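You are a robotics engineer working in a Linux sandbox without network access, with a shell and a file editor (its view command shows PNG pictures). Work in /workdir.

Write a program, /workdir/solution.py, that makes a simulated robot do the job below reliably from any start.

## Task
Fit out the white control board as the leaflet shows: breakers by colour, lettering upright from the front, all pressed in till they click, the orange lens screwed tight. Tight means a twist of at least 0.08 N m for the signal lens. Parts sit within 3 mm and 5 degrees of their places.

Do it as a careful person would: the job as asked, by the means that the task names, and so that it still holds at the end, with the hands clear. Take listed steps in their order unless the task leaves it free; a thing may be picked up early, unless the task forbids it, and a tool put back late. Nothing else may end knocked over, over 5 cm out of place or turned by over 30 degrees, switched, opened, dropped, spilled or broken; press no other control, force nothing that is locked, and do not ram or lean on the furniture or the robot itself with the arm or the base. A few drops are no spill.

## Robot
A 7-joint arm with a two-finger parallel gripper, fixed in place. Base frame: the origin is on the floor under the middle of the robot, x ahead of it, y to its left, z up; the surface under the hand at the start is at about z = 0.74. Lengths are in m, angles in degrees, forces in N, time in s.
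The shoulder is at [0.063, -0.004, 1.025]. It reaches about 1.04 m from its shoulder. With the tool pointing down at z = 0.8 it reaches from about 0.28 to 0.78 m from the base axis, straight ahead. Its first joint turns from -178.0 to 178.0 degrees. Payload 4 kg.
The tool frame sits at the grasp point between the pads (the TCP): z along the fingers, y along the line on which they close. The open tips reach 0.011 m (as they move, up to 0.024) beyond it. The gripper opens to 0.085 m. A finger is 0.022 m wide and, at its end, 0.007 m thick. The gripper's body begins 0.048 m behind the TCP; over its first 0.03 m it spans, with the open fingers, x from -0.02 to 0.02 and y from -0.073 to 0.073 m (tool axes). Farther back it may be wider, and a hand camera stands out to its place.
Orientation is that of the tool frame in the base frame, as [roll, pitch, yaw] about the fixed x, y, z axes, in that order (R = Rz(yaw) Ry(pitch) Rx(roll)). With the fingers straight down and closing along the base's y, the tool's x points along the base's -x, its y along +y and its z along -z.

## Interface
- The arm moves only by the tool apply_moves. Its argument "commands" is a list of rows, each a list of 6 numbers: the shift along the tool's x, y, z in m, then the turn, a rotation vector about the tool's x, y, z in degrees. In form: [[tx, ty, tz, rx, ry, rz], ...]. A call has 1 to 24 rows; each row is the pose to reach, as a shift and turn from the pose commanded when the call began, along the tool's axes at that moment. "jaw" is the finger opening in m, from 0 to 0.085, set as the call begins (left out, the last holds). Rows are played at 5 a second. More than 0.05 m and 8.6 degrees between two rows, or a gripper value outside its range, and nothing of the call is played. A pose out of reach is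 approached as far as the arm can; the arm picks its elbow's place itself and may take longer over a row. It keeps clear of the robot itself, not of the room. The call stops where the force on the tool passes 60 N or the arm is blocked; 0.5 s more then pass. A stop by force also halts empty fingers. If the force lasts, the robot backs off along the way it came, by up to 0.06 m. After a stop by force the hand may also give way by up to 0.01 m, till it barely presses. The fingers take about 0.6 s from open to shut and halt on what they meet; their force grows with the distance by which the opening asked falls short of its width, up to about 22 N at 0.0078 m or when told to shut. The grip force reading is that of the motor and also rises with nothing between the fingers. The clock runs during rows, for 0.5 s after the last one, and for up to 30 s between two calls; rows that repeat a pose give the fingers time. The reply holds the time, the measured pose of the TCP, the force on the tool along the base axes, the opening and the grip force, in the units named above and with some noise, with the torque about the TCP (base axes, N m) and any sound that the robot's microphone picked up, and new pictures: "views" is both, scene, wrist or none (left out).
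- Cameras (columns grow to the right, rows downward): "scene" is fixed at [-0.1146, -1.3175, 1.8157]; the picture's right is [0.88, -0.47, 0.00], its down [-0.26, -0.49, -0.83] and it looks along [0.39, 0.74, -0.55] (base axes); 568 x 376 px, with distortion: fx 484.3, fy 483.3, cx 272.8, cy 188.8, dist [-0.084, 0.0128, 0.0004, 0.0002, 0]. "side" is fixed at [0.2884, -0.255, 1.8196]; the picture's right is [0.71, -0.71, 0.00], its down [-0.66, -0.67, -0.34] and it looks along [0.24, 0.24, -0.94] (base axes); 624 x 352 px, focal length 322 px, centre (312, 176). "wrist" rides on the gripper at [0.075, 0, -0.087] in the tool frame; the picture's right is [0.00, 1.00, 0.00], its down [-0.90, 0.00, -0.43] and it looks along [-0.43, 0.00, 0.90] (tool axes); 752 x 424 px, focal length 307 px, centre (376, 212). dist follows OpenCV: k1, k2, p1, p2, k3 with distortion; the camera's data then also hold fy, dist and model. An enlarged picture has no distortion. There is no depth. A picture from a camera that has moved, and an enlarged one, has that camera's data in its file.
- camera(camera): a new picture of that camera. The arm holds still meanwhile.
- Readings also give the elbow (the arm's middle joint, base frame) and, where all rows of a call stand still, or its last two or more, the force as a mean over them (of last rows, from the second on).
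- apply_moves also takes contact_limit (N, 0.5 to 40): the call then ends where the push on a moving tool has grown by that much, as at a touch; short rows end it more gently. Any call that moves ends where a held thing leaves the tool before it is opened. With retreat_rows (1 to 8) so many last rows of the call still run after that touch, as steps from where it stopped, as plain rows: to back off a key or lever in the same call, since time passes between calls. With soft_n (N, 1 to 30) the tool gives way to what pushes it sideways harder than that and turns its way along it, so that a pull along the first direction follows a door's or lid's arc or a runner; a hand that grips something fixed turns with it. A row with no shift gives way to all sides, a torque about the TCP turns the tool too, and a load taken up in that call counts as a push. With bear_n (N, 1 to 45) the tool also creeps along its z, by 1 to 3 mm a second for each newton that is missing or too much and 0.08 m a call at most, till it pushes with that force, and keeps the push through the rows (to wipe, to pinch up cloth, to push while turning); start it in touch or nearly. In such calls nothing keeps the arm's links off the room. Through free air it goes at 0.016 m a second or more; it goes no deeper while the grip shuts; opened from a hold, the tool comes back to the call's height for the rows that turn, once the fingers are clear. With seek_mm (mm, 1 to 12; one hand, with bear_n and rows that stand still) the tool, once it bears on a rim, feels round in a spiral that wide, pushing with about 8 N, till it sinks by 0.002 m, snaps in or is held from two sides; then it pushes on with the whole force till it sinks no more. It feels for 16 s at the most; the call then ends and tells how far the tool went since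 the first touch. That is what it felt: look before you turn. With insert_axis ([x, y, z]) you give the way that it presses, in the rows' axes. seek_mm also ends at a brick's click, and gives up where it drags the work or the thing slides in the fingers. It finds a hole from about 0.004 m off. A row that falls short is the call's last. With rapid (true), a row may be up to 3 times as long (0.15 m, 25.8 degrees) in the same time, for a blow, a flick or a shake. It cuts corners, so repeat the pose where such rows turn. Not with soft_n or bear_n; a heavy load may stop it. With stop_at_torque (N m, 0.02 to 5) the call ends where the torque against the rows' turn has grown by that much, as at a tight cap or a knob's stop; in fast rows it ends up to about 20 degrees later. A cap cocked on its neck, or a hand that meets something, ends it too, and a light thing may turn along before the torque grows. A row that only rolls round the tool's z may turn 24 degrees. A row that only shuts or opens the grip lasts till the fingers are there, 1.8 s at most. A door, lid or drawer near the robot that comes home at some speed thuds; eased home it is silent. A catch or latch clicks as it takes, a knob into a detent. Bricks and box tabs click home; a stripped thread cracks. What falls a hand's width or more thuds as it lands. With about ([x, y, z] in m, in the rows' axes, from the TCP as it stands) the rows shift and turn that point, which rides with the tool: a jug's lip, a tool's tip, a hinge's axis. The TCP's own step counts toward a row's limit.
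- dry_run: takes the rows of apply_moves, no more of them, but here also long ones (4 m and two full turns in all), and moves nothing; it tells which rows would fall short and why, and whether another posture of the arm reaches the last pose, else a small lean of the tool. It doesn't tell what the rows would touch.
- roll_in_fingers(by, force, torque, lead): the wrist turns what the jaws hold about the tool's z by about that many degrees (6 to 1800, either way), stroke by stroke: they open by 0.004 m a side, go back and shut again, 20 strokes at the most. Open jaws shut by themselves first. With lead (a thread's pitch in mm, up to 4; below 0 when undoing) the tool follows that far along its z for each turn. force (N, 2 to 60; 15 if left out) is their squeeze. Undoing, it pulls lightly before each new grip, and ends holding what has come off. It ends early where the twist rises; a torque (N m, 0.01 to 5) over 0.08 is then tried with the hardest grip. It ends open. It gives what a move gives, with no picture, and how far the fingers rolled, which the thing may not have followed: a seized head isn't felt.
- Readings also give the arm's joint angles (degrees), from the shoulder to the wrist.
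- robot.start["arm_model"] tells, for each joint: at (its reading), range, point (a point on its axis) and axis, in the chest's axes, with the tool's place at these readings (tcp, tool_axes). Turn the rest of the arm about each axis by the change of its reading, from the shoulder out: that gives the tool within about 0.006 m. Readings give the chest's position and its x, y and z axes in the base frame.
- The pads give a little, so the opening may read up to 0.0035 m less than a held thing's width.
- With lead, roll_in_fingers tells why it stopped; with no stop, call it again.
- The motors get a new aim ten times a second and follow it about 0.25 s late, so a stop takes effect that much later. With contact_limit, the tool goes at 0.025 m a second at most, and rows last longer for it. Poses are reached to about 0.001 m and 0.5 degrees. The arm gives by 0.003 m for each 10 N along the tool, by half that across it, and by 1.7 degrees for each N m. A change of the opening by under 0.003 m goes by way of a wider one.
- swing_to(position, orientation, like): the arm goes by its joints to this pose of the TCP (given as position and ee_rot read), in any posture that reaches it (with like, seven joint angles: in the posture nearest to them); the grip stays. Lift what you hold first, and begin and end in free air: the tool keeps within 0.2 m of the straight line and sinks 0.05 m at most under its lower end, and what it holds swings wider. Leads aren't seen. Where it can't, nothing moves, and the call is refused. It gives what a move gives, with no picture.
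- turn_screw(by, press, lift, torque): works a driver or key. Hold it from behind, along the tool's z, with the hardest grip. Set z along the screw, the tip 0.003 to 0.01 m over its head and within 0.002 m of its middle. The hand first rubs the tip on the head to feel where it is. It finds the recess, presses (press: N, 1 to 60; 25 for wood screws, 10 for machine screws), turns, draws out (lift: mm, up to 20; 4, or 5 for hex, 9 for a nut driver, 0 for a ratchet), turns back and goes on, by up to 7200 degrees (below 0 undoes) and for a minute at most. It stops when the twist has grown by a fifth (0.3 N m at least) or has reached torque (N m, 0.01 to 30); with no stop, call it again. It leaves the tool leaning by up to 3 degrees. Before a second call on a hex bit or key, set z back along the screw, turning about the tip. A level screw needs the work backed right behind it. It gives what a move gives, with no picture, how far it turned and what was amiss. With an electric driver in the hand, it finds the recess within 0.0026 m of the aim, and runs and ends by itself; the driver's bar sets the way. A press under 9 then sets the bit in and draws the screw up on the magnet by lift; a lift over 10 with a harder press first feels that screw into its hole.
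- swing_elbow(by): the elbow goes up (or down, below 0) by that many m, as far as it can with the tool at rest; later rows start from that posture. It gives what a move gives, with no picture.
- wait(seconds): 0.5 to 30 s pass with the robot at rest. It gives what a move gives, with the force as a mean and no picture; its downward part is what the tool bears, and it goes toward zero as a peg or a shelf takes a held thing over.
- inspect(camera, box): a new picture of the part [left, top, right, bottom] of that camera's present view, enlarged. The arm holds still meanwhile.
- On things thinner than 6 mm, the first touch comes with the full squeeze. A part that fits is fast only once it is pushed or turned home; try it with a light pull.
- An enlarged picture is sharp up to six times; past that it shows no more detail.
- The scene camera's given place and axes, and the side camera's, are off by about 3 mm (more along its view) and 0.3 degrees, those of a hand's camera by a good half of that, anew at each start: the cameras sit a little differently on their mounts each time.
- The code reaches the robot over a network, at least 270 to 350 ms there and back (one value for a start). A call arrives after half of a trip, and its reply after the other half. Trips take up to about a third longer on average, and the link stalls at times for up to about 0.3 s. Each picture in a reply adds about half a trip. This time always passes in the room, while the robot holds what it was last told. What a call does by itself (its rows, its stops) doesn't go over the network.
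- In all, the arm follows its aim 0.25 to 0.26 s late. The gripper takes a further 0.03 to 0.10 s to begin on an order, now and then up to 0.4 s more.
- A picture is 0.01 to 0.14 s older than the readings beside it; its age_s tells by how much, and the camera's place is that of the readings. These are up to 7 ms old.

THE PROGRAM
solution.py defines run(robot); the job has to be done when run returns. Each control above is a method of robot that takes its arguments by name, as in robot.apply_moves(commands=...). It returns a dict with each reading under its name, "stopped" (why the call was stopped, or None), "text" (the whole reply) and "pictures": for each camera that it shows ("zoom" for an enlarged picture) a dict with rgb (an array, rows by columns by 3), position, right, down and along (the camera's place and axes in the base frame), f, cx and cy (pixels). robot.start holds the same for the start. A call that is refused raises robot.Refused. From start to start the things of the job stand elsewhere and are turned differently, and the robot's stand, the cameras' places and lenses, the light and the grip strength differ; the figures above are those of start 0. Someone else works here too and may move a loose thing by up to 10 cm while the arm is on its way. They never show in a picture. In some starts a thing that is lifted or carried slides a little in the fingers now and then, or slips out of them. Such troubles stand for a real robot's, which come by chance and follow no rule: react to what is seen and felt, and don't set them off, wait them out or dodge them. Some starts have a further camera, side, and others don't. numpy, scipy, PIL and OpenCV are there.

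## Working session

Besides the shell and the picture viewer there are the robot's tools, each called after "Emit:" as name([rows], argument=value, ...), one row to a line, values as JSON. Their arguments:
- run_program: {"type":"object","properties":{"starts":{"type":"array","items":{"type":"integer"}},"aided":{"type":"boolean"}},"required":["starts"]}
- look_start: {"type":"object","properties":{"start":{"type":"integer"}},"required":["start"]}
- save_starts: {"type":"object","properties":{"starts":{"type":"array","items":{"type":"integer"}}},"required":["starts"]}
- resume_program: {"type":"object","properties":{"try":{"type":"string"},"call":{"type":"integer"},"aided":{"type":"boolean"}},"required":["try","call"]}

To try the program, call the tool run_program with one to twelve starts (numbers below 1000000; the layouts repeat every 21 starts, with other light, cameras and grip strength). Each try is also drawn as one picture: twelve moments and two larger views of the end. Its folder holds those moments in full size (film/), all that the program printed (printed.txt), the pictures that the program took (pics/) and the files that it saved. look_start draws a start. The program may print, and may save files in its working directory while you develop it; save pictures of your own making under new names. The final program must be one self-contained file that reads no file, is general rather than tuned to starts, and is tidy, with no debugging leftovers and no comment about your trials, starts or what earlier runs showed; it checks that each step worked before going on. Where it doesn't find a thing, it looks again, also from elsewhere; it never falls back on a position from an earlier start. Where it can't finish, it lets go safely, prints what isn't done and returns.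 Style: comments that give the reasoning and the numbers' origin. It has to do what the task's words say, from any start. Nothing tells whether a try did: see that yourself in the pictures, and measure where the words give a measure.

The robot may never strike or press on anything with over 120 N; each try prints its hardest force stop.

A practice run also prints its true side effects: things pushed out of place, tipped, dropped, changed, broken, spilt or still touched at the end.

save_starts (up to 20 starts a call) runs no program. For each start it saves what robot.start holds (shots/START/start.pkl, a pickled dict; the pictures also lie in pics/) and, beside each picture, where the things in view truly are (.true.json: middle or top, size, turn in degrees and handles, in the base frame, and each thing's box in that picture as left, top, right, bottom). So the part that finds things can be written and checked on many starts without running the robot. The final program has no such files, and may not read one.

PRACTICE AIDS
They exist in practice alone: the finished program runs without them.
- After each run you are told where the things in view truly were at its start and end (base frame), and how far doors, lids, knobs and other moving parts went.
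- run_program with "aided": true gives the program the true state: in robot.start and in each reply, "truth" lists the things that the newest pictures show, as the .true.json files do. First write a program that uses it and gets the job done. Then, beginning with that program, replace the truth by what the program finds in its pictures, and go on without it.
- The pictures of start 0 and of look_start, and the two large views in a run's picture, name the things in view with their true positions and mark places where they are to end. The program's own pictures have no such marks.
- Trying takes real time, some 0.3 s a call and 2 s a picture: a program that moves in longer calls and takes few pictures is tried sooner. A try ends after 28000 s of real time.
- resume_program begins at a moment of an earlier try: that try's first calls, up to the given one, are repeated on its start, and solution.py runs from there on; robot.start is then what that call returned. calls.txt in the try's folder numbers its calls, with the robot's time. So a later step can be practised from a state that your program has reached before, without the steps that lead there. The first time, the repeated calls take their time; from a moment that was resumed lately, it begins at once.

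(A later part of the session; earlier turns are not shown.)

View /workdir/runs/031_start135/film.png

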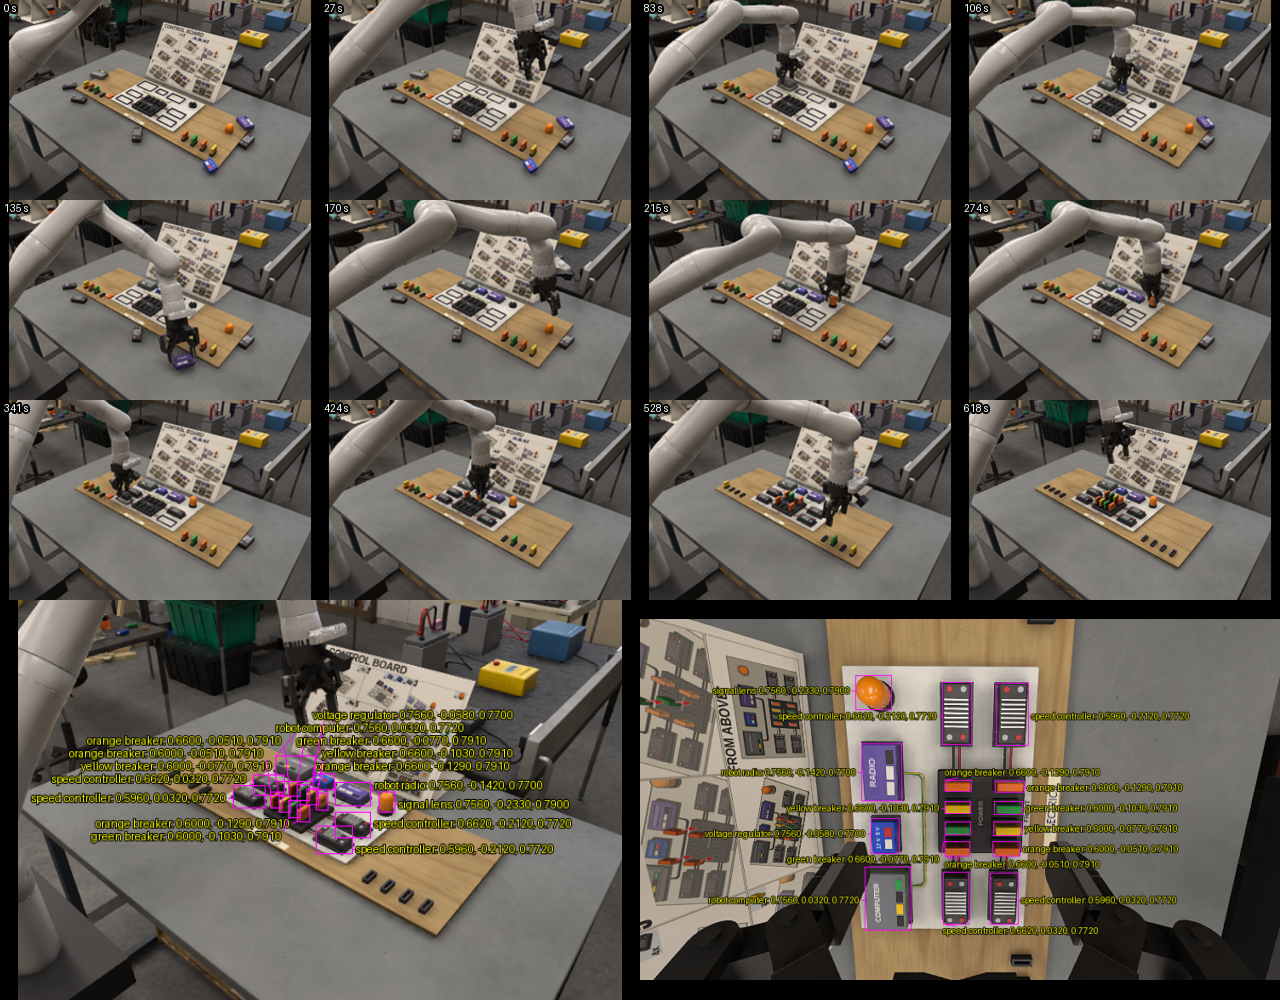

